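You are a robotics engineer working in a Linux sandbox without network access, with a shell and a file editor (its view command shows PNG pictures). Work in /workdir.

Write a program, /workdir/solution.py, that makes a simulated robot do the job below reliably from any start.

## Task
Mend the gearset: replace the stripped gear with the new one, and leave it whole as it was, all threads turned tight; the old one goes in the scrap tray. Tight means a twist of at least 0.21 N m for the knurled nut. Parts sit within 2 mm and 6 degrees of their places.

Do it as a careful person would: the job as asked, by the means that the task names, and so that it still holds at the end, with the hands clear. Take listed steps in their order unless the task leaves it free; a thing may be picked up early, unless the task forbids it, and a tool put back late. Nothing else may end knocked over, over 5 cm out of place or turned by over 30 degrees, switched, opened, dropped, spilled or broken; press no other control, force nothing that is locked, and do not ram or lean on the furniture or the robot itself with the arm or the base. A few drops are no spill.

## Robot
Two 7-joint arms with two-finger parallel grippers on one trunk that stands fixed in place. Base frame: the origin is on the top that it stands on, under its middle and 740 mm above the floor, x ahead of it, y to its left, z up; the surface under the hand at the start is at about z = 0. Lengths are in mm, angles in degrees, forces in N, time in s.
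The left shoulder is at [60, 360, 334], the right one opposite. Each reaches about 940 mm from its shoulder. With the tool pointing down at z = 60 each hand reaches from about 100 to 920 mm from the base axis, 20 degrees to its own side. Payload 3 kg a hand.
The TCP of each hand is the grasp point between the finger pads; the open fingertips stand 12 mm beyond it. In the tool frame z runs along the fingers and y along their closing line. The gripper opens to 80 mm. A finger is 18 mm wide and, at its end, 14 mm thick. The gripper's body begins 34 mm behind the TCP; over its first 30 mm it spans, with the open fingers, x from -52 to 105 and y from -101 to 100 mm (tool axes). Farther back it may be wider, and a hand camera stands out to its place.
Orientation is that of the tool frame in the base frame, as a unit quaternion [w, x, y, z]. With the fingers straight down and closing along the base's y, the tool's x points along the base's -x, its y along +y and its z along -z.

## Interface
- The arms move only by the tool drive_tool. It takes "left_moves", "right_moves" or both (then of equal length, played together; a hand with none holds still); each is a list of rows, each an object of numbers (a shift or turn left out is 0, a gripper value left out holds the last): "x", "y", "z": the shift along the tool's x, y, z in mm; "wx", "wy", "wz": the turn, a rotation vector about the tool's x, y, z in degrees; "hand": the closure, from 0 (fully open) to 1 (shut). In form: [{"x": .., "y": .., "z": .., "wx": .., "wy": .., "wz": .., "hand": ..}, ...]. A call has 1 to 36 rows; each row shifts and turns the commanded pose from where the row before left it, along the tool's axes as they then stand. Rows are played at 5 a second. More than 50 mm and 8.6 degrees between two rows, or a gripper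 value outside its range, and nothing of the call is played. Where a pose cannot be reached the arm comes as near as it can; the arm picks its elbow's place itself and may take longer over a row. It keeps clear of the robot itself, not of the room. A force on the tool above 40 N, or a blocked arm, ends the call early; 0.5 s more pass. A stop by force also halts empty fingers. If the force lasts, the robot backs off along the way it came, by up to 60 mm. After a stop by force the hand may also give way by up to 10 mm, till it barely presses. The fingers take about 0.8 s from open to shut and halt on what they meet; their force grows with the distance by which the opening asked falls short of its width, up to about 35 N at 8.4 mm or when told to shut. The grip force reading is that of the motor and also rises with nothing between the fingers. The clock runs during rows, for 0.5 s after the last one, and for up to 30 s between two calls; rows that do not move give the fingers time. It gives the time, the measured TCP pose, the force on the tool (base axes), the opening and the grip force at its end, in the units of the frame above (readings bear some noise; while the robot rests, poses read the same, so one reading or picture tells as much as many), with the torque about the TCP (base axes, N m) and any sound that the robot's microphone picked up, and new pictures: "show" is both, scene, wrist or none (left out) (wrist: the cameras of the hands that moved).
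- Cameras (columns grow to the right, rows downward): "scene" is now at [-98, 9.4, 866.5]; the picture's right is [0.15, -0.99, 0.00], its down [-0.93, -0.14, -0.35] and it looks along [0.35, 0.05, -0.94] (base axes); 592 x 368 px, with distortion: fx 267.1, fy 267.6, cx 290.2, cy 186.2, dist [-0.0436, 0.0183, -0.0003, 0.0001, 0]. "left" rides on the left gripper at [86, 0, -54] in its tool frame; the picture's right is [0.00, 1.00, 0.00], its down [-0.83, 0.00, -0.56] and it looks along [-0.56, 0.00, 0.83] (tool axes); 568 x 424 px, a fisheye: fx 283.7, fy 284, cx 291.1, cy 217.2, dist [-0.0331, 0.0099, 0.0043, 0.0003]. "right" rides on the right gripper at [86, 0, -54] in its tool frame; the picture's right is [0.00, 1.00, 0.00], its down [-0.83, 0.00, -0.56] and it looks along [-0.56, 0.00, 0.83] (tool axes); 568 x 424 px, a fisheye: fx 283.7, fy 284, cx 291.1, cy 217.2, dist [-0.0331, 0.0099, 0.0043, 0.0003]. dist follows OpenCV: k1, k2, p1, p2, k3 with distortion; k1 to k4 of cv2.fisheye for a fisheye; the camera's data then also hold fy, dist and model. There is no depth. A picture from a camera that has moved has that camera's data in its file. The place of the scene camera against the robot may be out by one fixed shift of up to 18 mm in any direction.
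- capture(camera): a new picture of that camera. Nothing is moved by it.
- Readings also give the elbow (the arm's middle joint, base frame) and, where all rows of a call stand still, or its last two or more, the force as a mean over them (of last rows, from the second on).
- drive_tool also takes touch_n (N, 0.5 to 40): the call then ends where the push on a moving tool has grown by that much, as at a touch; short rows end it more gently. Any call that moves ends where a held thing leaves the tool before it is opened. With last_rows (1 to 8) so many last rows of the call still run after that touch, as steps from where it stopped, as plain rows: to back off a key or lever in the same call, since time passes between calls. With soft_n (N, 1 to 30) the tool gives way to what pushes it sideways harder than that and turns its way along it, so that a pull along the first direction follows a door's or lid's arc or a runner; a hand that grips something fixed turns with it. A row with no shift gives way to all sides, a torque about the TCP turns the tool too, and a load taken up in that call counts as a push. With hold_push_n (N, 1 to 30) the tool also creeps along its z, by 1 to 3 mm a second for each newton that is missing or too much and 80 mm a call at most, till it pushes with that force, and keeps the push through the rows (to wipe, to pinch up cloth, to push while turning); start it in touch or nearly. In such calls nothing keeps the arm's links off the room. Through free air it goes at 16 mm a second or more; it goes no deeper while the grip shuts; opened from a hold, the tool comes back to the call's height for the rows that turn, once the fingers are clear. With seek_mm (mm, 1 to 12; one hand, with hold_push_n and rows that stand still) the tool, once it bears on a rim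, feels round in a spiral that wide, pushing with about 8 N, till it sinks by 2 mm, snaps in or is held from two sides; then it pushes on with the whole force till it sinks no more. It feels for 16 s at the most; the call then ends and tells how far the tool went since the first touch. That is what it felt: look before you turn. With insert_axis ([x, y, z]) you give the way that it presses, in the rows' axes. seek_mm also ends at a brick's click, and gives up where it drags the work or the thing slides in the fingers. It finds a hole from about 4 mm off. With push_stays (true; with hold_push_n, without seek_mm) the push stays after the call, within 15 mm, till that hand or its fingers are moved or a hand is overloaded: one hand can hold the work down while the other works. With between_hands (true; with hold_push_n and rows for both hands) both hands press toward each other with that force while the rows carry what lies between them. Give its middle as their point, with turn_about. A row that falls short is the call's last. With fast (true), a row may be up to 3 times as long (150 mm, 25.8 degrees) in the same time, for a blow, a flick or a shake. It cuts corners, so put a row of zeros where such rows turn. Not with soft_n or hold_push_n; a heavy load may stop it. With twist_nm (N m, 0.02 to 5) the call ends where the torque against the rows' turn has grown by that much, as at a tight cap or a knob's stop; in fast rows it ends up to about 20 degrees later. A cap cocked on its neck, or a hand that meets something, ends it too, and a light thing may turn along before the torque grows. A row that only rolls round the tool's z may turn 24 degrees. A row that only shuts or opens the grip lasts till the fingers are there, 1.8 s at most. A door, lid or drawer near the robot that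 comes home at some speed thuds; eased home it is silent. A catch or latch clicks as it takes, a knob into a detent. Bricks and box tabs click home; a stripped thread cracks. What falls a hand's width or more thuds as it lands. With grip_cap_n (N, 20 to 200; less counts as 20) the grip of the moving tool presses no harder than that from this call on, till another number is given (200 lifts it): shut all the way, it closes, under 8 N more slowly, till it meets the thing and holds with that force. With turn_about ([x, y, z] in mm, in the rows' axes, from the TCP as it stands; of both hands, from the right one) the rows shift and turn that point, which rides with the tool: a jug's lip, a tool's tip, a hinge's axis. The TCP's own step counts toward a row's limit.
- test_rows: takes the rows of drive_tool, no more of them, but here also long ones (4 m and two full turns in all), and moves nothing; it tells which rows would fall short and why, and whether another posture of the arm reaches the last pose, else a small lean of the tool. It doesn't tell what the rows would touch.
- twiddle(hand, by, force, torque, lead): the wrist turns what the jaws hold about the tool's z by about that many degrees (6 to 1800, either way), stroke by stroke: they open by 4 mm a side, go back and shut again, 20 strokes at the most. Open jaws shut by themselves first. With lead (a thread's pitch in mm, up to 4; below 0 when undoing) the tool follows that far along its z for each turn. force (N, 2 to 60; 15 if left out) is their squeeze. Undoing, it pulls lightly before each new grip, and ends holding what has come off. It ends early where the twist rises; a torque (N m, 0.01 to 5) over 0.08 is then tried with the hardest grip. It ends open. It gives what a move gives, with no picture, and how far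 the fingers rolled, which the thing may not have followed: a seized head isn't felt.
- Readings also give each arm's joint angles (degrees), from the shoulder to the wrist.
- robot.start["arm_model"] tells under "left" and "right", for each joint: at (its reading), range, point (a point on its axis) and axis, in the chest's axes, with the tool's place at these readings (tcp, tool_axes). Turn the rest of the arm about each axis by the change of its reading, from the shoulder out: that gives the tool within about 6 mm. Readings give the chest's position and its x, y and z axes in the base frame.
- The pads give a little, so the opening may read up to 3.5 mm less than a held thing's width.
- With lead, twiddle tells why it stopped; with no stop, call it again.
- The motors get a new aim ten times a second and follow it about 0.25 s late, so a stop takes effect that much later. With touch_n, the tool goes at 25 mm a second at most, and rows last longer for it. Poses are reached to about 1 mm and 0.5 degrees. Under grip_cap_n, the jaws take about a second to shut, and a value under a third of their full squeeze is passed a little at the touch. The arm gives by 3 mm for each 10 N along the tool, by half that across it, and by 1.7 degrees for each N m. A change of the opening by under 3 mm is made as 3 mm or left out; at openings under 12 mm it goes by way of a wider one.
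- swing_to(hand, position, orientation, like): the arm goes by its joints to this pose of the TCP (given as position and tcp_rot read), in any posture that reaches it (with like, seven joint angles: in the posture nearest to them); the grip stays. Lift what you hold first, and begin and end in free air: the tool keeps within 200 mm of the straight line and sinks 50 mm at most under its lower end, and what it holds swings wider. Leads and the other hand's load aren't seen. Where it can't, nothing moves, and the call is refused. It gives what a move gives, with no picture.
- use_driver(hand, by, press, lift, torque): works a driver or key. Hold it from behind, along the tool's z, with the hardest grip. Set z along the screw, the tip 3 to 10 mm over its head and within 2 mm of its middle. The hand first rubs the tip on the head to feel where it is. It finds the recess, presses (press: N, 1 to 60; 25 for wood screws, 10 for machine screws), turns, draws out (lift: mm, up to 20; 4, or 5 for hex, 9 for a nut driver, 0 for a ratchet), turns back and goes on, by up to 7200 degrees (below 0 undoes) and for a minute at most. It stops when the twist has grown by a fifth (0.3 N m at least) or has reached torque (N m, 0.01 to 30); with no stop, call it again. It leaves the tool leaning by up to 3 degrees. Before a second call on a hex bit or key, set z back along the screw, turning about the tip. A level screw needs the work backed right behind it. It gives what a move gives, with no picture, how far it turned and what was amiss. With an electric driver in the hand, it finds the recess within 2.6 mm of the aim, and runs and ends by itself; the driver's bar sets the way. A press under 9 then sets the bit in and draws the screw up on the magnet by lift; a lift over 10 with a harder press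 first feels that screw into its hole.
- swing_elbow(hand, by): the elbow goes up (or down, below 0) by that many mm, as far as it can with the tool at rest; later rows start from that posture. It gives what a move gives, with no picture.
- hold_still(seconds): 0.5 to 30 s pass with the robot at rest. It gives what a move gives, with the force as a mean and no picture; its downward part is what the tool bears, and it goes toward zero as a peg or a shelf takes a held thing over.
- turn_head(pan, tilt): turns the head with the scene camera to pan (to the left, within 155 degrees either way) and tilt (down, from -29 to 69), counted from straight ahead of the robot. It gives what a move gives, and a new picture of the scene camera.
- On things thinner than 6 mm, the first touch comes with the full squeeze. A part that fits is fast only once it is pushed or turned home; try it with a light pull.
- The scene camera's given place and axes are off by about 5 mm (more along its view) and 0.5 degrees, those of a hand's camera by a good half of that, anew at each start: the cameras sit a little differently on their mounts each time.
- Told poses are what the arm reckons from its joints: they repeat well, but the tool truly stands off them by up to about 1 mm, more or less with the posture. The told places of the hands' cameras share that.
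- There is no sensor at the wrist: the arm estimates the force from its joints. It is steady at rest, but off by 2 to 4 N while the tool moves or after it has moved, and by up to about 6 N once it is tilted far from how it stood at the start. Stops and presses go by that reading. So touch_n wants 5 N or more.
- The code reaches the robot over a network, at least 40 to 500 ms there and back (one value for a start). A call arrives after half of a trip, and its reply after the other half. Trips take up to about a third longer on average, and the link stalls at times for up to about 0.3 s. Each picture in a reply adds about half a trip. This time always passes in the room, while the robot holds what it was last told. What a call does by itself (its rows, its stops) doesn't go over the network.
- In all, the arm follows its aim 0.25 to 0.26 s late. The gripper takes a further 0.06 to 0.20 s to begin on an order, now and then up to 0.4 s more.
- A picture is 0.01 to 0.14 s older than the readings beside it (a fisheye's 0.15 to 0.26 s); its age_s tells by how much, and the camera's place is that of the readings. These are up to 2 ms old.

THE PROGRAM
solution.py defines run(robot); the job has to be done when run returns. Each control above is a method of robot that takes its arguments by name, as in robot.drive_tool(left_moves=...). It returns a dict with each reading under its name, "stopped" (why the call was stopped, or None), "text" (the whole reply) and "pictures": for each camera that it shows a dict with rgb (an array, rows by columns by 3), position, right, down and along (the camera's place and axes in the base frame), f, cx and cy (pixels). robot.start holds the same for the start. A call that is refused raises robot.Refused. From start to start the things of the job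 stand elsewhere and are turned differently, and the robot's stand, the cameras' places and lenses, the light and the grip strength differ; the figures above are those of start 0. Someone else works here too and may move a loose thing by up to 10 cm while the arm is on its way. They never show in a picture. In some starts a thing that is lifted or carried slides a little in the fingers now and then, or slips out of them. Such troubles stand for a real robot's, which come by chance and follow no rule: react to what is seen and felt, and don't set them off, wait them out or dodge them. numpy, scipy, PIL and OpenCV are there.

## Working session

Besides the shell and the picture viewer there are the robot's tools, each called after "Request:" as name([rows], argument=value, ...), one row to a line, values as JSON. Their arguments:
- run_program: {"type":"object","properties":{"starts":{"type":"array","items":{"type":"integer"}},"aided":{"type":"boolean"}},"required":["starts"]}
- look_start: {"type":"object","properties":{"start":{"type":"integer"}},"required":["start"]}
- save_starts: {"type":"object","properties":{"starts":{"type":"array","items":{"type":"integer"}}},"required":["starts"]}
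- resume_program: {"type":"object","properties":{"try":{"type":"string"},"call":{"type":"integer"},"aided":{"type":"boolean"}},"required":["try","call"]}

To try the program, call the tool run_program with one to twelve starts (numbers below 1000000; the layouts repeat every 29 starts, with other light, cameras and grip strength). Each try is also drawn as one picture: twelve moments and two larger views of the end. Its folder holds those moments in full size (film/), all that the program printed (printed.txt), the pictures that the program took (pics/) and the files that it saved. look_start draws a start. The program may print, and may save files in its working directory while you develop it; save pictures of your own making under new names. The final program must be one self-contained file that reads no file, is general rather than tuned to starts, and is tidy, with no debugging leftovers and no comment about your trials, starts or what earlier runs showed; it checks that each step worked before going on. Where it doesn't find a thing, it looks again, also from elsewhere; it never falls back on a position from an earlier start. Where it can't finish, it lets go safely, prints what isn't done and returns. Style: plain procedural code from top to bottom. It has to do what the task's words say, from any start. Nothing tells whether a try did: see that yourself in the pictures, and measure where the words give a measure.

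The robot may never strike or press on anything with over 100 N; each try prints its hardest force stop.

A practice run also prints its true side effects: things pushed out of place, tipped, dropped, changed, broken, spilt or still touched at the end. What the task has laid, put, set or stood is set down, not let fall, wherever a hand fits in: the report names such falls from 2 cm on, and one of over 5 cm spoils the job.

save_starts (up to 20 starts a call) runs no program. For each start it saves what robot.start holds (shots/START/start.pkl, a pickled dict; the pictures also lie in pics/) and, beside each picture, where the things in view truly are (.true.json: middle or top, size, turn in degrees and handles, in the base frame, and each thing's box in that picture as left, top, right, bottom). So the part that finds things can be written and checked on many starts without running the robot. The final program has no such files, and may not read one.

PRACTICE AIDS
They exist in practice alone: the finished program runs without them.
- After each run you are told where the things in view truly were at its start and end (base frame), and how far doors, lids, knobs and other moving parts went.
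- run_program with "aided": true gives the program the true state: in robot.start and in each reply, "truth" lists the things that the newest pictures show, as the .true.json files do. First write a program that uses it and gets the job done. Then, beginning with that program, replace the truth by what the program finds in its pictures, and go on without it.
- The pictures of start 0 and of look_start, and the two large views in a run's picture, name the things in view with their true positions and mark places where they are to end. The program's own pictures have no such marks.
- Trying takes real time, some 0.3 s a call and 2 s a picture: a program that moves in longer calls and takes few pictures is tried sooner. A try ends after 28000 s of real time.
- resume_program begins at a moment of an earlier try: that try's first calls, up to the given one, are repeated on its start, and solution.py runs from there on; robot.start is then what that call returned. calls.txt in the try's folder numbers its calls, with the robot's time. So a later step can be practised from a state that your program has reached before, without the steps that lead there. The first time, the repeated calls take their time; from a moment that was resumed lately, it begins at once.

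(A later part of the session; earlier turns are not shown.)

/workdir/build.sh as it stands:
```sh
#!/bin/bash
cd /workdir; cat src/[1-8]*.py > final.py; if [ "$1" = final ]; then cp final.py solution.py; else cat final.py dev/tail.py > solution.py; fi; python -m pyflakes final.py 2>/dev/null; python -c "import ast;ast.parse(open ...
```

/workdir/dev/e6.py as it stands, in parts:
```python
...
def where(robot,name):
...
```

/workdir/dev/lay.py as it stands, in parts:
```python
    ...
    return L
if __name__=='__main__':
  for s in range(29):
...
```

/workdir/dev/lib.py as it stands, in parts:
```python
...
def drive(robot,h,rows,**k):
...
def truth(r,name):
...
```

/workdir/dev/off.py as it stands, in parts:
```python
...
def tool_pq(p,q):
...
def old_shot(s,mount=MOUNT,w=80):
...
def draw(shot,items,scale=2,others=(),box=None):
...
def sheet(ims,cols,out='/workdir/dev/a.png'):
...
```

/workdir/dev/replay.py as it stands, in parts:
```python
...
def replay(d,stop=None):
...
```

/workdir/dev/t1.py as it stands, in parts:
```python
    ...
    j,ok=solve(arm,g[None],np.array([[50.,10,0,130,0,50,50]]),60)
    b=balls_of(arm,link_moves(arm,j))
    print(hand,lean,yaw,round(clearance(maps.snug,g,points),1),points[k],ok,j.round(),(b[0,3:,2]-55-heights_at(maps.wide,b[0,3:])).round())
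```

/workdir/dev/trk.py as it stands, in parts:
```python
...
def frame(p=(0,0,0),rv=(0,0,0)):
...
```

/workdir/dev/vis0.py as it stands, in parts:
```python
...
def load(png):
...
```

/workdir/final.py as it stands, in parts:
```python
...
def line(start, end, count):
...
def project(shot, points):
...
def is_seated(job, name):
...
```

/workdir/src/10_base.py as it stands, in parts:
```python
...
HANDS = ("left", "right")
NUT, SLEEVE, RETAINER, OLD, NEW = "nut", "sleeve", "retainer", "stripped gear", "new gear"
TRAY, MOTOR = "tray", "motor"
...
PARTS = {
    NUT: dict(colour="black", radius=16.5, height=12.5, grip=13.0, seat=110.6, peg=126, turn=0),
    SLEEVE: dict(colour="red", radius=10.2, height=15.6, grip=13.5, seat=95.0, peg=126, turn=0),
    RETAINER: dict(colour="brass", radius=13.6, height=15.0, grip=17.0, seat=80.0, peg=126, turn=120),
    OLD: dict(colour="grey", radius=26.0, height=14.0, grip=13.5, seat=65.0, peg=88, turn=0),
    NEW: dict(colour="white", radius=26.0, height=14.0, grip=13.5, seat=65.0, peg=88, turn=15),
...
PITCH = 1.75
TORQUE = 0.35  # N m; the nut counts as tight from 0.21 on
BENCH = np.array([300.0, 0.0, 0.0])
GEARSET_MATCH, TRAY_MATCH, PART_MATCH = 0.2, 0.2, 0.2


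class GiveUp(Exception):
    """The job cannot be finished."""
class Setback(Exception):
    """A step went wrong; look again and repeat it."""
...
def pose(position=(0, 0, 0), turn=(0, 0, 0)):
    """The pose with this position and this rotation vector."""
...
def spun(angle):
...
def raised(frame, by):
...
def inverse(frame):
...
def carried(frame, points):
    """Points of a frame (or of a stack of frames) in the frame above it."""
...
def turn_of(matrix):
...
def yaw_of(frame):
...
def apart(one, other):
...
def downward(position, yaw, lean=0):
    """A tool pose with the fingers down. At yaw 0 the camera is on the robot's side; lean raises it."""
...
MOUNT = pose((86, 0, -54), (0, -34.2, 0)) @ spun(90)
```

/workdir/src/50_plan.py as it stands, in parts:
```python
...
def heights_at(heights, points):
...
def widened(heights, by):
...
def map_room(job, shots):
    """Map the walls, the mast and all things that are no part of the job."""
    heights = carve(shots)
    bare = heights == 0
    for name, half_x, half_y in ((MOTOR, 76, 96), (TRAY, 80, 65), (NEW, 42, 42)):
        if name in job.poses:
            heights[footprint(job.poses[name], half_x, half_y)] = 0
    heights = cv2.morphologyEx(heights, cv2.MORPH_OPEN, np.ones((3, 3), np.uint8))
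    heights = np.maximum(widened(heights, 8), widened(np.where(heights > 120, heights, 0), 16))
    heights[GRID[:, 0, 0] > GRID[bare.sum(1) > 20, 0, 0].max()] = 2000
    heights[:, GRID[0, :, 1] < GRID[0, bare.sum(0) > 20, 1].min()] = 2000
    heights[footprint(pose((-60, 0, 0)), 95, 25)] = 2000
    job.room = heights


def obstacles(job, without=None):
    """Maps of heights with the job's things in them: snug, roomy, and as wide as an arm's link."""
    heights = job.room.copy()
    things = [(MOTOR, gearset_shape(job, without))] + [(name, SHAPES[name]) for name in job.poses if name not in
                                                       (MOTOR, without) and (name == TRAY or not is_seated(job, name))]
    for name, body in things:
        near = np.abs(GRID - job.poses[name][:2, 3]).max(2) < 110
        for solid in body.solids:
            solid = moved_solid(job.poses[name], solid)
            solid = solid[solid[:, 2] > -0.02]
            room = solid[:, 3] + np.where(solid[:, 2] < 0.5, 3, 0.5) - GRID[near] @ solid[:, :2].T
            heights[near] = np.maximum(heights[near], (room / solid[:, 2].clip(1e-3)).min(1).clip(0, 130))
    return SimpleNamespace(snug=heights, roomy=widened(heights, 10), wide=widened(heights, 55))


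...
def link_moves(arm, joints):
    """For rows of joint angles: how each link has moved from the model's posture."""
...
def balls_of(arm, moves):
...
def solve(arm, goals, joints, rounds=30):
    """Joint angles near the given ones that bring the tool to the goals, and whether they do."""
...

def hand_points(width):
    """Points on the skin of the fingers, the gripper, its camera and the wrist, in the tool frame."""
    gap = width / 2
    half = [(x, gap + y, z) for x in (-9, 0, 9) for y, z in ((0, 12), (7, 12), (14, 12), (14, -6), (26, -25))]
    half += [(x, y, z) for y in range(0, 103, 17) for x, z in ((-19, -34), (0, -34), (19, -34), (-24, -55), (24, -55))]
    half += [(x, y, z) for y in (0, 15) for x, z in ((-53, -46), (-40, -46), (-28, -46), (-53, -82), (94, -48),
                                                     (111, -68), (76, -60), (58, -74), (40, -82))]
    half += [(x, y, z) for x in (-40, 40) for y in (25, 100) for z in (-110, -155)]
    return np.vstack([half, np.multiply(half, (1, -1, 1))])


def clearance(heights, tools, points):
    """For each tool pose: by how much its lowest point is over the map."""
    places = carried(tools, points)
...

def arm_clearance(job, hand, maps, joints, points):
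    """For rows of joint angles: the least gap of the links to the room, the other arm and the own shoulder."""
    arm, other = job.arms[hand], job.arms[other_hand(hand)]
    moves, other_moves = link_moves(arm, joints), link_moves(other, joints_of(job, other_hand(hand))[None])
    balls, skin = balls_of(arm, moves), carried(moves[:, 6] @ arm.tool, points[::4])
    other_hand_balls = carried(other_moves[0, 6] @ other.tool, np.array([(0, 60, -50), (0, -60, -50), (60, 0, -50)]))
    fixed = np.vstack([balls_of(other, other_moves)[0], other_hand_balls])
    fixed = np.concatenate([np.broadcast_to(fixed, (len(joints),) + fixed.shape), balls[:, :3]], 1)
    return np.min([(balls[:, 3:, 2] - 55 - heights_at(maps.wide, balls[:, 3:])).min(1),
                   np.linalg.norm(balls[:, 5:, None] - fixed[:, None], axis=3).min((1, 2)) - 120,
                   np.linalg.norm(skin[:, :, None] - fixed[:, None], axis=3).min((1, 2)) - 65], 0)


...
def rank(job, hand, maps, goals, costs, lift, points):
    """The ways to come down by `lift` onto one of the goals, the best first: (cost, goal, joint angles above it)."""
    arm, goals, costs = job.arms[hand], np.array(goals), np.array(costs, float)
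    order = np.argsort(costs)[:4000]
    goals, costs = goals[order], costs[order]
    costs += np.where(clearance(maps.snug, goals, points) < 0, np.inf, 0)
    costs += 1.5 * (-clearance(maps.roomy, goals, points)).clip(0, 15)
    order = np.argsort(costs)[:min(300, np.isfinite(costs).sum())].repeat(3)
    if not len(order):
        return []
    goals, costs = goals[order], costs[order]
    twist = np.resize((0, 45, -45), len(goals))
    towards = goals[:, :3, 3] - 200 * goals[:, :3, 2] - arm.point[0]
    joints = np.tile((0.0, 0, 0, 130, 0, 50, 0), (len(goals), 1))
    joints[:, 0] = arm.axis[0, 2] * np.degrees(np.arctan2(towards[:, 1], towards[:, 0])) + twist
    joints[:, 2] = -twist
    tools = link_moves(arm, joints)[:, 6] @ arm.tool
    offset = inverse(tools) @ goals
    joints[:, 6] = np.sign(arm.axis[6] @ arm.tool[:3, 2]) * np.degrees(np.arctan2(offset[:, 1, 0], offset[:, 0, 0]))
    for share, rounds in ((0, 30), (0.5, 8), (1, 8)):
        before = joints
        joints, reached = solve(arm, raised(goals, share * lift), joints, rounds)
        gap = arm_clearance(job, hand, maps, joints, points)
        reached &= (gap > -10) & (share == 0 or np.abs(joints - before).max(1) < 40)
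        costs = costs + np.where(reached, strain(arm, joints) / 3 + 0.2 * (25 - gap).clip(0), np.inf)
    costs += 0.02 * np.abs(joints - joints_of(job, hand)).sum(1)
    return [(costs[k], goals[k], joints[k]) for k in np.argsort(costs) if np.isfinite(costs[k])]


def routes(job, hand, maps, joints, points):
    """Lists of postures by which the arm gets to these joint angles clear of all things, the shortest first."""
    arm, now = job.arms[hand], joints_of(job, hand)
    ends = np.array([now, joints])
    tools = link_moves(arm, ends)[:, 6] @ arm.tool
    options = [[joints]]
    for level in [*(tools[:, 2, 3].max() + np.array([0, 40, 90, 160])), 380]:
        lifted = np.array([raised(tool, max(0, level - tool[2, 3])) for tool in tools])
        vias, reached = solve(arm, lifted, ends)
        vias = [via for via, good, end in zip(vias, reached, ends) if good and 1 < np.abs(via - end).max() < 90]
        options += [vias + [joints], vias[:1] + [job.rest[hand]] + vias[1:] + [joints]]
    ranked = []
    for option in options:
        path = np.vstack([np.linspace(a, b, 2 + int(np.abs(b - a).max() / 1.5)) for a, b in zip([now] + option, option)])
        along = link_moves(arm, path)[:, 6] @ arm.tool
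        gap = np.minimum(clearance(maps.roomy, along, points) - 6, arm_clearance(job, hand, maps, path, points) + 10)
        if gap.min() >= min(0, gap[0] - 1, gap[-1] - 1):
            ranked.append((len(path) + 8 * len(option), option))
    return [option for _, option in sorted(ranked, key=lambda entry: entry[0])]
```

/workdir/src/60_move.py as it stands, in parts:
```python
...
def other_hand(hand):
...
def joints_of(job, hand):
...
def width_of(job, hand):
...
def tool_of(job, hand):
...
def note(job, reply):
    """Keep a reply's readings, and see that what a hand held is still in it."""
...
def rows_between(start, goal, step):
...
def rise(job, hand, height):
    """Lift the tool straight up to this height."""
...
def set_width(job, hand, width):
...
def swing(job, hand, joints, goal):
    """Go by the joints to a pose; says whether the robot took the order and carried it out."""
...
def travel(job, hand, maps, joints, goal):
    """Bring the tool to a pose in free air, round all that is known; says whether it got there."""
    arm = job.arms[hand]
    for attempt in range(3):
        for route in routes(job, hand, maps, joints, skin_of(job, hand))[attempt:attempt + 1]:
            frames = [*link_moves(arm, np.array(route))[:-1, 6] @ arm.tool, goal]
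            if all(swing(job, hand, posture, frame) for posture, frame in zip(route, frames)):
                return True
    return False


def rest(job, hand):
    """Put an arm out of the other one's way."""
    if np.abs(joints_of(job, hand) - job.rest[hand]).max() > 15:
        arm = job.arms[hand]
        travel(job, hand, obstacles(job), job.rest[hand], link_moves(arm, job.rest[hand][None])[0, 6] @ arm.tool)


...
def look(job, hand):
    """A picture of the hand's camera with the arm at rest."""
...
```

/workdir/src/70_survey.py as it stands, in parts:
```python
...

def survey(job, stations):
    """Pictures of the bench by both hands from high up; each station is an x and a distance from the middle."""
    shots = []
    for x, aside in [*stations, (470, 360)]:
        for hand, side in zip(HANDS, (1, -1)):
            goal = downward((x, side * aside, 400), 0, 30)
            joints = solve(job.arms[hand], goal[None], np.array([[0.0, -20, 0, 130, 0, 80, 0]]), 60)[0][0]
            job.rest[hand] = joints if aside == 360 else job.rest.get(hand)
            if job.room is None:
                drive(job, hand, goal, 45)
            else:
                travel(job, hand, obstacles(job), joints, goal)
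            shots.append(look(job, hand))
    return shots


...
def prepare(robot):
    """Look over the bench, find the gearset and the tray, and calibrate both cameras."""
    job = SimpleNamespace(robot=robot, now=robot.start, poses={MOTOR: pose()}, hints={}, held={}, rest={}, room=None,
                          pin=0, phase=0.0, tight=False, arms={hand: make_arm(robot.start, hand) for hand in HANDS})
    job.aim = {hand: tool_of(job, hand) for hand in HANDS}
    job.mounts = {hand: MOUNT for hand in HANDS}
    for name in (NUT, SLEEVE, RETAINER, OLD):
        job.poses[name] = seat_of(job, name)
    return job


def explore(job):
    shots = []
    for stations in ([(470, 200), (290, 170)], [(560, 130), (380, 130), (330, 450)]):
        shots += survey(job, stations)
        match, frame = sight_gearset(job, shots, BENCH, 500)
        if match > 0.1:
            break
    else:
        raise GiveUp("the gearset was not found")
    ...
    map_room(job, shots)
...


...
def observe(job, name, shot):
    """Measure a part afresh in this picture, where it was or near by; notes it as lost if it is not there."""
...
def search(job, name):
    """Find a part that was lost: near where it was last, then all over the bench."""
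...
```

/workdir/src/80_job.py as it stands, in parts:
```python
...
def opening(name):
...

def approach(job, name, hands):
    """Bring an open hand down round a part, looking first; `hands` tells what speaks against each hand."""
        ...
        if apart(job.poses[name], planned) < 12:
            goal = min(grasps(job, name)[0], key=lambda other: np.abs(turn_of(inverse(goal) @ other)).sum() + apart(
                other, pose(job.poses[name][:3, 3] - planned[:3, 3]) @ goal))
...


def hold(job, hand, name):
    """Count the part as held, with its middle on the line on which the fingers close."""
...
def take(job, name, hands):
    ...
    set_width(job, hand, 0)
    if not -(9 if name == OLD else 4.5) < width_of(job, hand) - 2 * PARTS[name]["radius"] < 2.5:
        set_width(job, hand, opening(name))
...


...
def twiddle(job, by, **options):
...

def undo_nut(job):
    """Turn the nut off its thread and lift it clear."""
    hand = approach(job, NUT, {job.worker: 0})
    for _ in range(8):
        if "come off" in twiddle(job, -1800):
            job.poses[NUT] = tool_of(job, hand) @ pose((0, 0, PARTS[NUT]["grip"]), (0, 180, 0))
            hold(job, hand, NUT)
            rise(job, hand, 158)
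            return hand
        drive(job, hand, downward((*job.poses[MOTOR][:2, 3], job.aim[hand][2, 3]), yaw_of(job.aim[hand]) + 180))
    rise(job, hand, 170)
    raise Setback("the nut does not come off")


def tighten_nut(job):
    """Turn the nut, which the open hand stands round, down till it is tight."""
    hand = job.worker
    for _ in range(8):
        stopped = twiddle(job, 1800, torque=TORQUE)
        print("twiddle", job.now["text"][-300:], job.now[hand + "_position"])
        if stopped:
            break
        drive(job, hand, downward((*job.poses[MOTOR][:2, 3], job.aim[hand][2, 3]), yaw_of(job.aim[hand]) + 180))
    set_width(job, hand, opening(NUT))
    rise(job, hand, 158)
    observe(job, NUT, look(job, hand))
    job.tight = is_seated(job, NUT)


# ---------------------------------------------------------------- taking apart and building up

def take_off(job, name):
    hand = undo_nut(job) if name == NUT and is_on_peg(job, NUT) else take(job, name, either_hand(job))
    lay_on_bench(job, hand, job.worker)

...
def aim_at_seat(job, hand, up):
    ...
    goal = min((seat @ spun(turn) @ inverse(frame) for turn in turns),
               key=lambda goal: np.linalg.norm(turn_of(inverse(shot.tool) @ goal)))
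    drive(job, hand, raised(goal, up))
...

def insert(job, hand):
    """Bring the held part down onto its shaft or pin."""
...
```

View /workdir/dev/a.png

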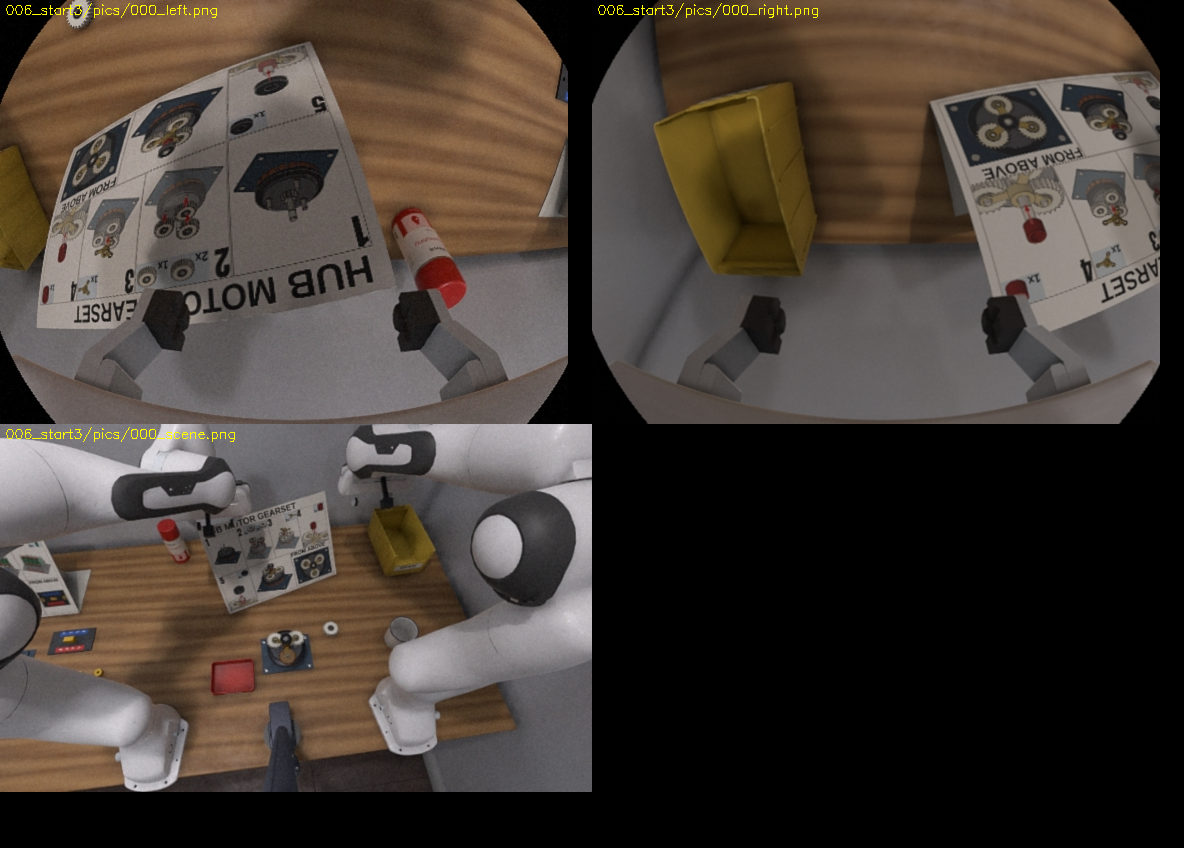

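```bash
cd /workdir; cat dev/e8.py | cut -c1-220; ls runs/010_start19 runs/010_start19/pics runs/009_start19/pics | head -80 | tr '\n' ' '
```

```text
def print(*a): pass
def run(robot):
    S.last=robot.start
    mv2(robot,([380,260,420],down(0)),([330,-110,330],down(0)))
    C=np.array([[0,1,0],[-.8271,0,-.5621],[-.5621,0,.8271]]).T
    Rc=np.array([[-1,0,0],[0,0,-1],[0,-1,0]]).T.astype(float)
    Rc=np.array([[1,0,0],[0,0,1],[0,-1,0]]).T.astype(float)
    R=Rc@C.T; p=np.array([330,170,375])-R@np.array([86,0,-54])
    S.last=robot.swing_to(hand='left',position=list(p),orientation=quat_of(R))
    for yaw,hand in((0,0),(90,0),(90,.6),(90,1),(180,1)):
        mv(robot,'right',None,down(yaw),hand=hand,still=5); snap(robot,'left'); SHOTS[-1]['other']=pose('right')
    pickle.dump(SHOTS,open('shots.pkl','wb'))
runs/009_start19/pics: 000_left.json 000_left.png 000_right.json 000_right.png 000_scene.json 000_scene.png  runs/010_start19: calls.txt film film.png pics printed.txt shots.pkl solution.py  runs/010_start19/pics: 000_left.json 000_left.png 000_right.json 000_right.png 000_scene.json 000_scene.png 005_left.json 005_left.png 008_left.json 008_left.png 010_left.json 010_left.png 012_left.json 012_left.png 015_left.json 015_left.png 
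```

```bash
cd /workdir; cat > dev/t2.py <<'EOF'
exec(open('/workdir/dev/replay.py').read())
S=pickle.load(open('runs/010_start19/shots.pkl','rb')); ims=[]
for s,w in zip([S[0],S[2],S[4]],(80,32,0)):
    sh=old_shot(s,MOUNT@pose((2.1,.2,-4))); o=s['other']; T=tool_pq(*o) if len(o[1])==4 else pose(o[0])
    if len(o[1])==3: T[:3,:3]=o[1]
    im=draw(sh,[],2)
    for u in project(sh,carried(T,hand_points(w))): cv2.circle(im,(int(u[0]*2),int(u[1]*2)),2,(0,255,0),-1)
    ims.append(im[:620,200:940])
sheet(ims,2)
EOF
python dev/t2.py
```

```text
(no output)
```

View /workdir/dev/a.png

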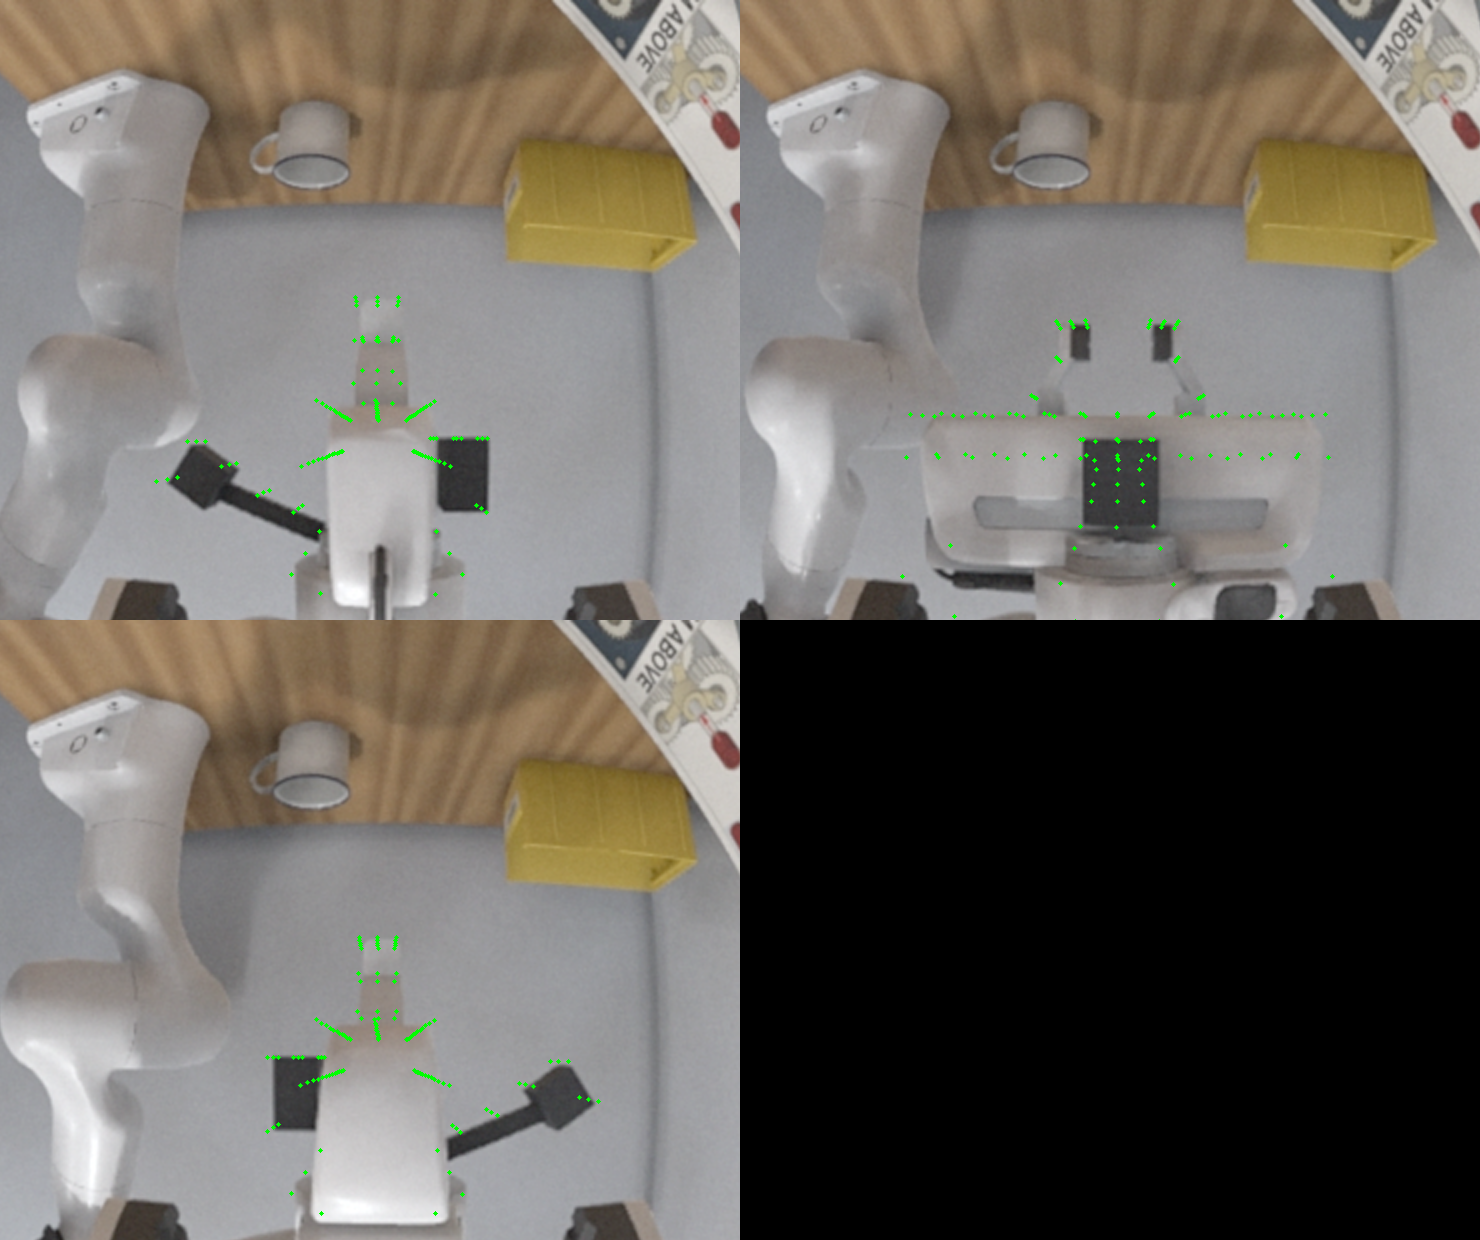

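```bash
cd /workdir; cat dev/lib.py | cut -c1-240; sed -n 50,54p runs/011_start19/calls.txt
```

```text
import numpy as np, cv2, pickle
from scipy.spatial.transform import Rotation as Rot

def rot_of(q):
    return Rot.from_quat([q[1],q[2],q[3],q[0]]).as_matrix()
def quat_of(R):
    x,y,z,w=Rot.from_matrix(R).as_quat(); return [float(w),float(x),float(y),float(z)]
def down(yaw, tilt=0):
    R0=np.diag([-1.,1,-1])
    return Rot.from_euler('z',yaw,degrees=True).as_matrix()@R0@Rot.from_euler('y',tilt,degrees=True).as_matrix()
class S: last=None
def pose(h):
    return np.array(S.last[h+'_position'],float), rot_of(S.last[h+'_tcp_rot'])
def rows_to(p0,R0,p1,R1,step=45,astep=8):
    rv=Rot.from_matrix(R0.T@R1).as_rotvec()
    n=int(max(1,np.ceil(np.linalg.norm(p1-p0)/step),np.ceil(np.degrees(np.linalg.norm(rv))/astep)))
    rows=[]
    for i in range(n):
        Ri=R0@Rot.from_rotvec(rv*i/n).as_matrix()
        d=Ri.T@(p1-p0)/n; w=np.degrees(rv)/n
        rows.append(dict(x=float(d[0]),y=float(d[1]),z=float(d[2]),wx=float(w[0]),wy=float(w[1]),wz=float(w[2])))
    return rows
def brief(r,h):
    return f"t={r['time_s']} p={r[h+'_position']} q={r[h+'_tcp_rot']} F={r[h+'_contact_force']} M={r[h+'_moment']} w={r[h+'_gripper_width']} g={r[h+'_grasp_force']} j={r[h+'_joint angles']} stop={r['stopped']}"
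def drive(robot,h,rows,**k):
    for i in range(0,len(rows),36):
        S.last=robot.drive_tool(**{h+'_moves':rows[i:i+36]},**k)
    print('  ',brief(S.last,h))
    return S.last
def go(robot,h,p,R=None,step=45,astep=8,hand=None,**k):
    p0,R0=pose(h)
    rows=rows_to(p0,R0,np.array(p,float),R0 if R is None else R,step,astep)
    if hand is not None: rows[0]['hand']=hand
    return drive(robot,h,rows,**k)
def truth(r,name):
    t=r['truth']
    if isinstance(t,dict): t=t.get('things',t)
    return [x for x in t if x['name']==name]

# ---- commanded-pose tracking
CMD={}
def sync(h): CMD[h]=pose(h)
def mv(robot,h,p=None,R=None,step=45,astep=8,hand=None,still=0,**k):
    if h not in CMD: sync(h)
    p0,R0=CMD[h]
    p=p0 if p is None else np.array(p,float); R=R0 if R is None else R
    rows=rows_to(p0,R0,p,R,step,astep)
    if hand is not None: rows[0]['hand']=hand
    rows+= [dict(x=0.)]*still
    r=drive(robot,h,rows,**k)
    CMD[h]=(p,R)
    if r['stopped'] or np.linalg.norm(pose(h)[0]-p)>4: sync(h); print('   resync',r['text'].split('\n')[0:1])
    return r
def grip(robot,h,w,**k):
    return drive(robot,h,[dict(hand=float(np.clip(1-w/80,0,1)))],**k)
def extra(r):
    keep=[l for l in r['text'].split('\n') if not l.startswith(('left_','right_','chest','head pan','time_s'))]
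    print('   TEXT',keep)
SHOTS=[]
def snap(robot,h,tag=''):
    r=robot.capture(camera=h); SHOTS.append(dict(tag=tag,h=h,pic=r['pictures'][h],pose=(S.last[h+'_position'],S.last[h+'_tcp_rot']),truth=r.get('truth')))
    if 'truth' in r:
        print('   TRUTH',tag,[(t['name'],t['centre'],t['yaw'],t['tilt']) for t in r['truth'] if t['name'] in('knurled nut','spacer sleeve','retainer plate','stripped gear','new gear','planet gear')])
    return r

def mv2(robot,tl,tr,still=1,**k):
    rows={}
    for h,(p,R) in(('left',tl),('right',tr)):
        if h not in CMD: sync(h)
    n=max(len(rows_to(*CMD[h],np.array(t[0],float),t[1])) for h,t in(('left',tl),('right',tr)))
    for h,(p,R) in(('left',tl),('right',tr)):
        p0,R0=CMD[h]; p=np.array(p,float); rv=Rot.from_matrix(R0.T@R).as_rotvec(); rr=[]
        for i in range(n):
            d=(R0@Rot.from_rotvec(rv*i/n).as_matrix()).T@(p-p0)/n; w=np.degrees(rv)/n
            rr.append(dict(x=d[0],y=d[1],z=d[2],wx=w[0],wy=w[1],wz=w[2]))
        rows[h+'_moves']=rr+[dict(x=0.)]*still; CMD[h]=(p,R)
    S.last=r=robot.drive_tool(**rows,**k)
    for h in('left','right'): print('  ',brief(r,h))
    for h,pic in r['pictures'].items():
        SHOTS.append(dict(tag='survey',h=h,pic=pic,pose=(r[h+'_position'],r[h+'_tcp_rot']) if h!='scene' else None,truth=r.get('truth'),joints=r.get(h+'_joint angles')))
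    return r
50 205.3 s drive_tool
51 268.4 s twiddle
52 269.2 s drive_tool
53 340.9 s twiddle
54 341.7 s drive_tool
```

```bash
cd /workdir; cat > dev/e9.py <<'EOF'
_print=print
def print(*a): pass
def run(robot):
    S.last=robot.start; h='left'
    def show(tag):
        r=S.last; t=truth(r,'knurled nut')
        _print(tag,r[h+'_position'],'j7',round(r[h+'_joint angles'][6]),'w',r[h+'_gripper_width'],'F',r[h+'_contact_force'],'Mz',r[h+'_moment'][2],[(x['centre'],x['yaw'],x['tilt']) for x in t],(r['stopped'] or '')[:50])
    show('start')
    drive(robot,h,[dict(wz=20)]*2); show('wz+40')
    sg=1
    for s in range(5):
        drive(robot,h,[dict(hand=1)]); show('shut')
        for k in range(3 if s>=3 else 1):
            n=3 if s>=3 else 9
            drive(robot,h,[dict(wz=-20,z=-20*1.75/360)]*n); show('turn')
            if s>=3:
                drive(robot,h,[dict(z=-1)]*4+[dict(x=0)]*2); show('  pull4')
                drive(robot,h,[dict(z=1)]*4+[dict(x=0)]*2)
        drive(robot,h,[dict(hand=.45)]); drive(robot,h,[dict(wz=20)]*9)
EOF
cat dev/lib.py dev/e9.py > solution.py
```

```text
(no output)
```

Request:
resume_program(try="011_start19", call=50, aided=true)

```text
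start 19: the program ran to its end; ended at 268 s after 37 calls; force stops 0; side effects: none; picture: runs/012_start19/film.png
truly, at the start (base frame, mm): new gear middle [365.0, -45.0, 7.0], turned -161.0 degrees; planet gear middle [263.0, -71.0, 72.0], turned -90.0 degrees; planet gear middle [263.0, -9.0, 72.0], turned -90.0 degrees; retainer plate middle [236.0, -40.0, 87.0], turned -90.0 degrees; knurled nut middle [245.0, -40.0, 117.0], turned -90.0 degrees; stripped gear middle [209.0, -40.0, 72.0], turned -90.0 degrees; scrap top [283.0, 183.0, 4.0], turned -110.0 degrees; lid middle [690.0, 320.0, 153.0], turned -90.0 degrees; lubricant can middle [690.0, 320.0, 81.0], turned -90.0 degrees; gear leaflet middle [538.0, 59.0, 133.0], turned -89.0 degrees
truly, at the end (base frame, mm): new gear middle [365.0, -45.0, 7.0], turned -161.0 degrees; planet gear middle [263.0, -71.0, 72.0], turned -90.0 degrees; planet gear middle [263.0, -9.0, 72.0], turned -90.0 degrees; retainer plate middle [236.0, -40.0, 87.0], turned -90.0 degrees; spacer sleeve middle [245.0, -40.0, 103.0], turned -90.0 degrees; knurled nut middle [245.0, -40.0, 128.0], turned 54.0 degrees; stripped gear middle [209.0, -40.0, 72.0], turned -90.0 degrees; scrap tray middle [283.0, 183.0, 14.0], turned -110.0 degrees; gear leaflet middle [538.0, 59.0, 133.0], turned -89.0 degrees; enamel mug middle [235.0, -410.0, 40.0], turned -177.0 degrees; yellow parts bin middle [620.0, -510.0, 63.0], turned -87.0 degrees
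start [245.9, -40.0, 129.5] j7 98 w 50.8 F [1.5, 0.3, 0.8] Mz 0.2 [([245.0, -40.0, 124.0], -61.0, 0)] 
wz+40 [245.9, -39.9, 129.2] j7 58 w 50.8 F [0.5, 0.2, -0.4] Mz 0.13 [([245.0, -40.0, 124.0], -61.0, 0)] 
shut [245.9, -40.0, 129.3] j7 58 w 31.9 F [0.9, -0.2, -0.2] Mz 0.12 [([245.0, -40.0, 124.0], -61.0, 0)] 
turn [245.9, -39.7, 130.6] j7 118 w 31.9 F [2.9, 5.0, -0.2] Mz -0.03 [([245.0, -40.0, 125.0], 50.0, 0)] 
shut [245.9, -40.0, 130.5] j7 -40 w 31.9 F [2.1, 0.2, 0.9] Mz -0.04 [([245.0, -40.0, 125.0], 50.0, 0)] 
turn [245.9, -39.7, 131.5] j7 119 w 31.9 F [0.2, 3.3, 0.5] Mz -0.11 [([245.0, -40.0, 126.0], -129.0, 0)] 
shut [245.9, -40.0, 131.1] j7 -40 w 31.9 F [1.2, 2.0, 1.6] Mz -0.17 [([245.0, -40.0, 126.0], -129.0, 0)] 
turn [245.9, -39.7, 132.2] j7 119 w 31.9 F [0.6, 1.8, -0.8] Mz -0.09 [([245.0, -40.0, 127.0], 51.0, 0)] 
shut [245.9, -39.7, 132.1] j7 -40 w 31.6 F [1.9, 1.6, 0.6] Mz -0.11 [([245.0, -40.0, 127.0], 51.0, 0)] 
turn [245.8, -39.7, 132.5] j7 10 w 31.6 F [1.5, 0.8, 2.2] Mz -0.07 [([245.0, -40.0, 127.0], 112.0, 0)] 
  pull4 [245.8, -39.7, 132.5] j7 9 w 31.6 F [5.4, -2.6, -11.4] Mz -0.07 [([245.0, -40.0, 127.0], 112.0, 0)] 
turn [245.8, -39.9, 132.8] j7 62 w 31.6 F [1.8, 1.3, -1.5] Mz 0.08 [([245.0, -40.0, 127.0], 172.0, 0)] 
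  pull4 [245.8, -39.9, 132.8] j7 62 w 31.6 F [4.0, -1.3, -14.0] Mz 0.08 [([245.0, -40.0, 127.0], 172.0, 0)] 
turn [245.9, -40.1, 133.1] j7 119 w 31.6 F [2.6, 1.1, 1.6] Mz -0.11 [([245.0, -40.0, 127.0], -128.0, 0)] 
  pull4 [245.9, -40.1, 133.2] j7 119 w 31.6 F [4.0, -1.7, -10.8] Mz -0.08 [([245.0, -40.0, 127.0], -128.0, 0)] 
shut [245.9, -40.1, 133.2] j7 -40 w 31.6 F [0.4, 0.1, 2.3] Mz -0.13 [([245.0, -40.0, 127.0], -128.0, 0)] 
turn [246.0, -40.1, 133.6] j7 10 w 31.6 F [0.8, 0.3, 0.5] Mz 0.1 [([245.0, -40.0, 128.0], -67.0, 0)] 
  pull4 [246.1, -39.8, 137.1] j7 10 w 31.6 F [0.0, 0.2, -1.1] Mz 0.04 [([245.0, -40.0, 131.0], -68.0, 0)] 
turn [246.1, -39.9, 133.3] j7 63 w 31.6 F [-0.3, 0.3, 0.0] Mz -0.05 [([245.0, -40.0, 128.0], -7.0, 0)] 
  pull4 [245.6, -39.8, 137.3] j7 63 w 31.6 F [0.0, 0.5, -1.6] Mz -0.17 [([245.0, -40.0, 131.0], -8.0, 0)] 
turn [245.7, -39.7, 133.6] j7 119 w 31.6 F [0.7, -0.5, 1.4] Mz 0.05 [([245.0, -40.0, 128.0], 54.0, 1)] 
  pull4 [245.7, -39.9, 137.6] j7 119 w 31.6 F [0.7, 0.6, 0.2] Mz -0.01 [([245.0, -40.0, 132.0], 54.0, 1)]
```

```bash
cd /workdir; cat > dev/ed.py <<'EOF'
import re,glob
def _find(name):
    for f in sorted(glob.glob('/workdir/src/*.py')):
        s=open(f).read(); m=re.search(r'^def %s\(.*?(?=^\S|\Z)'%name,s,re.S|re.M) if False else re.search(r'^def %s\(.*\n(?:(?:[ \t].*)?\n)*'%name,s+'\n',re.M)
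        if m: return f,s,m
    raise KeyError(name)
def setfn(name,text):
    f,s,m=_find(name); rest=s[m.end():]
    open(f,'w').write(s[:m.start()]+(text.strip('\n')+('\n\n\n' if rest else '\n\n') if text.strip() else '')+rest)
def after(name,text):
    f,s,m=_find(name); setfn(name,m.group(0).rstrip('\n')+'\n\n\n'+text.strip('\n'))
def sub(old,new,count=1):
    hits=[f for f in sorted(glob.glob('/workdir/src/*.py')) if old in open(f).read()]
    assert hits,('missing',old)
    n=sum(open(f).read().count(old) for f in hits)
    assert count==0 or n==count,('count',n,old)
    for f in hits:
        s=open(f).read(); open(f,'w').write(s.replace(old,new))
def show(*names):
    for n in names: print(_find(n)[2].group(0).rstrip('\n')+'\n')
if __name__=='__main__':
    import sys; show(*sys.argv[1:])
EOF
python - <<'EOF'
import sys; sys.path.insert(0,'dev')
from ed import *
setfn('hand_points','''
def hand_points(width):
    """Points on the skin of the fingers, the gripper, its camera and the wrist, in the tool frame."""
    gap = width / 2
    half = [(x, gap + y, z) for x in (-9, 0, 9) for y, z in ((0, 12), (7, 12), (14, 12), (14, -6), (26, -25))]
    half += [(x, y, -34) for y in range(4, 103, 7) for x in (-17, -6, 6, 17)]
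    half += [(x * (30 - y / 8), y, z) for y in range(4, 103, 14) for x in (-1, 1) for z in (-55, -100)]
    half += [(x, y, z) for y in (3, 10, 16) for x, z in ((-53, -82), (-53, -46), (-44, -46), (-35, -46), (-26, -46),
                                                         (111, -68), (102, -56), (94, -48), (85, -53), (76, -60))]
    half += [(x, 3, -56 - 0.4 * (110 - x)) for x in range(36, 76, 8)]
    half += [(x, y, z) for x, y in ((45, 10), (-45, 10), (25, 95), (-25, 95)) for z in (-115, -155)]
    return np.vstack([half, np.multiply(half, (1, -1, 1))])
''')
sub('''    """Maps of heights with the job's things in them: snug, roomy, and as wide as an arm's link."""''',
    '''    """Maps of heights with the job's things in them: snug, roomy, and for the middle of an arm's link."""''')
sub('''    return SimpleNamespace(snug=heights, roomy=widened(heights, 10), wide=widened(heights, 55))''',
'''    links = np.max([widened(heights, aside) + up for aside, up in ((55, 15), (45, 40), (30, 55))], 0)
    return SimpleNamespace(snug=heights, roomy=widened(heights, 10), links=links)''')
setfn('arm_clearance','''
def arm_clearance(job, hand, maps, joints, points, other_joints):
    """For rows of joint angles: the least gap of the links to the room, the other arm and the own shoulder."""
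    arm, other = job.arms[hand], job.arms[other_hand(hand)]
    moves, other_moves = link_moves(arm, joints), link_moves(other, other_joints[None])
    balls, skin = balls_of(arm, moves), carried(moves[:, 6] @ arm.tool, points[::7])
    other_palm = carried(other_moves[0, 6] @ other.tool, np.array([(0, 60, -50), (0, -60, -50), (60, 0, -50)]))
    fixed = np.vstack([balls_of(other, other_moves)[0], other_palm])
    fixed = np.concatenate([np.broadcast_to(fixed, (len(joints),) + fixed.shape), balls[:, :3]], 1)
    return np.min([(balls[:, 3:, 2] - heights_at(maps.links, balls[:, 3:])).min(1),
                   np.linalg.norm(balls[:, 5:, None] - fixed[:, None], axis=3).min((1, 2)) - 120,
                   np.linalg.norm(skin[:, :, None] - fixed[:, None], axis=3).min((1, 2)) - 65], 0)
''')
sub("gap = arm_clearance(job, hand, maps, joints, points)","gap = arm_clearance(job, hand, maps, joints, points, job.rest[other_hand(hand)])")
sub("""        gap = np.minimum(clearance(maps.roomy, along, points) - 6, arm_clearance(job, hand, maps, path, points) + 10)
""","""        gap = np.minimum(clearance(maps.roomy, along, points) - 6,
                         arm_clearance(job, hand, maps, path, points, joints_of(job, other_hand(hand))) + 10)
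""")
sub("heights = np.maximum(widened(heights, 8), widened(np.where(heights > 120, heights, 0), 16))","heights = widened(heights, 5)")
# IK seed shared by rank and survey
sub('''    twist = np.resize((0, 45, -45), len(goals))
    towards = goals[:, :3, 3] - 200 * goals[:, :3, 2] - arm.point[0]
    joints = np.tile((0.0, 0, 0, 130, 0, 50, 0), (len(goals), 1))
    joints[:, 0] = arm.axis[0, 2] * np.degrees(np.arctan2(towards[:, 1], towards[:, 0])) + twist
    joints[:, 2] = -twist
    tools = link_moves(arm, joints)[:, 6] @ arm.tool
    offset = inverse(tools) @ goals
    joints[:, 6] = np.sign(arm.axis[6] @ arm.tool[:3, 2]) * np.degrees(np.arctan2(offset[:, 1, 0], offset[:, 0, 0]))
''','''    joints = rough_joints(arm, goals, np.resize((0, 45, -45), len(goals)))
''')
after('balls_of','''
def roll_sense(arm):
    """By how much the last joint's reading grows as the tool turns about its z."""
    return np.sign(arm.axis[6] @ arm.tool[:3, 2])


def rough_joints(arm, goals, twist=0):
    """Postures with the elbow up, and turned aside by `twist`, from which to solve for the goals."""
    towards = goals[:, :3, 3] - 200 * goals[:, :3, 2] - arm.point[0]
    joints = np.tile((0.0, 0, 0, 130, 0, 50, 0), (len(goals), 1))
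    joints[:, 0] = arm.axis[0, 2] * np.degrees(np.arctan2(towards[:, 1], towards[:, 0])) + twist
    joints[:, 2] = -twist
    offset = inverse(link_moves(arm, joints)[:, 6] @ arm.tool) @ goals
    joints[:, 6] = roll_sense(arm) * np.degrees(np.arctan2(offset[:, 1, 0], offset[:, 0, 0]))
    return joints


def posture(arm, goal):
    return solve(arm, goal[None], rough_joints(arm, goal[None]), 60)[0][0]
''')
sub("if all(swing(job, hand, posture, frame) for posture, frame in zip(route, frames)):","if all(swing(job, hand, angles, frame) for angles, frame in zip(route, frames)):")
setfn('survey','''
def survey(job, stations):
    """Pictures of the bench by both hands from high up; a station is x, the distance from the middle, yaw and lean."""
    shots = []
    for hand, side in zip(HANDS, (1, -1)):
        for x, aside, yaw, lean in [*stations, REST]:
            goal = downward((x, side * aside, 400), yaw, lean)
            if job.room is None:
                swing(job, hand, posture(job.arms[hand], goal), goal)
            else:
                travel(job, hand, obstacles(job), posture(job.arms[hand], goal), goal)
            shots.append(look(job, hand))
    return shots
''')
sub("    for stations in ([(470, 200), (290, 170)], [(560, 130), (380, 130), (330, 450)]):","    for stations in SURVEYS:")
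sub("BENCH = np.array([300.0, 0.0, 0.0])\n","""BENCH = np.array([300.0, 0.0, 0.0])
REST = (470, 360, 0, 30)
SURVEYS = ([(290, 170, 0, 30), (470, 170, 0, 30), (530, 130, -170, 10)],
           [(380, 130, -90, 20), (330, 450, 0, 30), (560, 250, 0, 30)])
""")
sub("""    job.mounts = {hand: MOUNT for hand in HANDS}
""","""    job.mounts = {hand: MOUNT for hand in HANDS}
    job.rest = {hand: posture(job.arms[hand], downward((REST[0], side * REST[1], 400), *REST[2:]))
                for hand, side in zip(HANDS, (1, -1))}
""")
sub("held={}, rest={}, room=None","held={}, room=None")
sub("""    for x, aside, yaw, lean in [*stations, REST]:""","""    for x, aside, yaw, lean in [*stations, REST]:""")
sub("""    shots = []
    for stations in SURVEYS:""","""    shots = []
    swing(job, "right", job.rest["right"], tool_at(job.arms["right"], job.rest["right"]))
    for stations in SURVEYS:""")
after('link_moves','''
def tool_at(arm, joints):
    return link_moves(arm, joints[None])[0, 6] @ arm.tool
''')
setfn('rest','''
def rest(job, hand):
    """Put an arm out of the other one's way."""
    if np.abs(joints_of(job, hand) - job.rest[hand]).max() > 15:
        travel(job, hand, obstacles(job), job.rest[hand], tool_at(job.arms[hand], job.rest[hand]))
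''')
setfn('drive','''
def play(job, hand, rows, goal, **options):
    """Play rows that lead to the goal; says whether the tool got there without a stop."""
    reply = job.robot.drive_tool(**{hand + "_moves": rows}, **options)
    job.aim[hand] = goal
    note(job, reply)
    tool = tool_of(job, hand)
    arrived = not reply["stopped"] and apart(tool, goal) < 7 and askew(tool, goal) < 4
    if not arrived:
        job.aim[hand] = tool
    return arrived


def drive(job, hand, goal, step=15, **options):
    """Move the tool in a straight line."""
    return play(job, hand, rows_between(job.aim[hand], goal, step), goal, **options)
''')
after('apart','''
def askew(one, other):
    return np.linalg.norm(turn_of(inverse(one) @ other))
''')
setfn('twiddle','''
def roll(job, by, lead, step=20, **options):
    """Turn the working hand clockwise, as seen from above, and let it sink by `lead` for each turn."""
    count, sink = int(abs(by) / step) + 1, lead * by / 360
    goal = job.aim[job.worker] @ pose((0, 0, sink), (0, 0, by))
    return play(job, job.worker, [{"wz": by / count, "z": sink / count}] * count, goal, **options)


def free_roll(job, sense):
    """How far the working hand may turn, up to half a turn, clockwise (sense 1) or against it (-1)."""
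    hand, turns = job.worker, sense * np.arange(10, 191, 10)
    wrist = joints_of(job, hand)[6] + roll_sense(job.arms[hand]) * turns
    low, high = job.arms[hand].limits[6]
    tools = np.array([raised(job.aim[hand] @ spun(turn), 40) for turn in turns])
    free = (clearance(job.room, raised(tools, -40), hand_points(60)) > 0) & (wrist > low + 15) & (wrist < high - 15)
    return sense * 10.0 * min(18, np.cumprod(free).sum())


def regrip_nut(job, sense):
    """Open, wind the hand back from a stroke in this sense, and shut it round the nut again."""
    hand = job.worker
    set_width(job, hand, 44)
    roll(job, free_roll(job, -sense), 0)
    drive(job, hand, downward((*job.poses[MOTOR][:2, 3], job.aim[hand][2, 3]), yaw_of(job.aim[hand]) + 180))
    set_width(job, hand, 0)
    if not closed_on(job, hand, NUT):
        set_width(job, hand, opening(NUT))
        rise(job, hand, 160)
        raise Setback("the fingers did not close on the nut")


def nut_is_loose(job):
    """Pull lightly at the nut; a loose one stays lifted."""
    hand = job.worker
    start, height = job.aim[hand], tool_of(job, hand)[2, 3]
    drive(job, hand, raised(start, 4), 1)
    if tool_of(job, hand)[2, 3] > height + 2.5:
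        return True
    drive(job, hand, start, 1)
    return False
''')
setfn('undo_nut','''
def undo_nut(job):
    """Turn the nut off its thread, stroke by stroke, and lift it clear."""
    hand = approach(job, NUT, {job.worker: 0})
    grip = inverse(tool_of(job, hand)) @ job.poses[NUT]
    job.tight = False
    for _ in range(24):
        regrip_nut(job, -1)
        roll(job, free_roll(job, -1), PITCH)
        job.poses[NUT] = tool_of(job, hand) @ grip
        if nut_is_loose(job):
            job.poses[NUT] = tool_of(job, hand) @ grip
            hold(job, hand, NUT)
            rise(job, hand, 155)
            return hand
    set_width(job, hand, opening(NUT))
    rise(job, hand, 170)
    raise Setback("the nut does not come off")
''')
setfn('tighten_nut','''
def tighten_nut(job):
    """Turn the nut, which the hand holds on the thread's start, down till it is tight."""
    hand = job.worker
    for stroke in range(4):
        roll(job, free_roll(job, 1), PITCH, 10)
        regrip_nut(job, 1)
    print("loose", nut_is_loose(job))
    for _ in range(8):
        job.now = job.robot.twiddle(hand=hand, by=1800, lead=PITCH, force=30, torque=TORQUE)
        job.aim[hand] = tool_of(job, hand)
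        print("twiddle", job.now["stopped"])
        if job.now["stopped"]:
            break
        drive(job, hand, downward((*job.poses[MOTOR][:2, 3], job.aim[hand][2, 3]), yaw_of(job.aim[hand]) + 180))
    set_width(job, hand, opening(NUT))
    rise(job, hand, 158)
    observe(job, NUT, look(job, hand))
    job.tight = is_seated(job, NUT)
''')
sub("""    tools = np.array([raised(job.aim[hand] @ spun(turn), 40) for turn in turns])
    free = (clearance(job.room, raised(tools, -40), hand_points(60)) > 0)""","""    tools = np.array([job.aim[hand] @ spun(turn) for turn in turns])
    free = (clearance(job.room, tools, hand_points(60)) > 0)""")
sub("""    if not -(9 if name == OLD else 4.5) < width_of(job, hand) - 2 * PARTS[name]["radius"] < 2.5:""","""    if not closed_on(job, hand, name):""")
after('approach','''
def closed_on(job, hand, name):
    return -(9 if name == OLD else 4.5) < width_of(job, hand) - 2 * PARTS[name]["radius"] < 2.5
''')
sub("key=lambda other: np.abs(turn_of(inverse(goal) @ other)).sum() + apart(","key=lambda other: askew(goal, other) + apart(")
sub("key=lambda goal: np.linalg.norm(turn_of(inverse(shot.tool) @ goal)))","key=lambda goal: askew(shot.tool, goal))")
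EOF
sed -i 's/{(r\[.stopped.\] or ..)\[:110\]}/{(r["stopped"] or "")[:110]}/' /dev/null; ./build.sh; grep -n "job.rest" src/*.py | cut -c1-150
```

```text
1475 final.py
src/50_plan.py:198:        gap = arm_clearance(job, hand, maps, joints, points, job.rest[other_hand(hand)])
src/50_plan.py:215:        options += [vias + [joints], vias[:1] + [job.rest[hand]] + vias[1:] + [joints]]
src/60_move.py:112:    if np.abs(joints_of(job, hand) - job.rest[hand]).max() > 15:
src/60_move.py:113:        travel(job, hand, obstacles(job), job.rest[hand], tool_at(job.arms[hand], job.rest[hand]))
src/70_survey.py:59:    job.rest = {hand: posture(job.arms[hand], downward((REST[0], side * REST[1], 400), *REST[2:]))
src/70_survey.py:68:    swing(job, "right", job.rest["right"], tool_at(job.arms["right"], job.rest["right"]))sed: couldn't edit /dev/null: not a regular file
```

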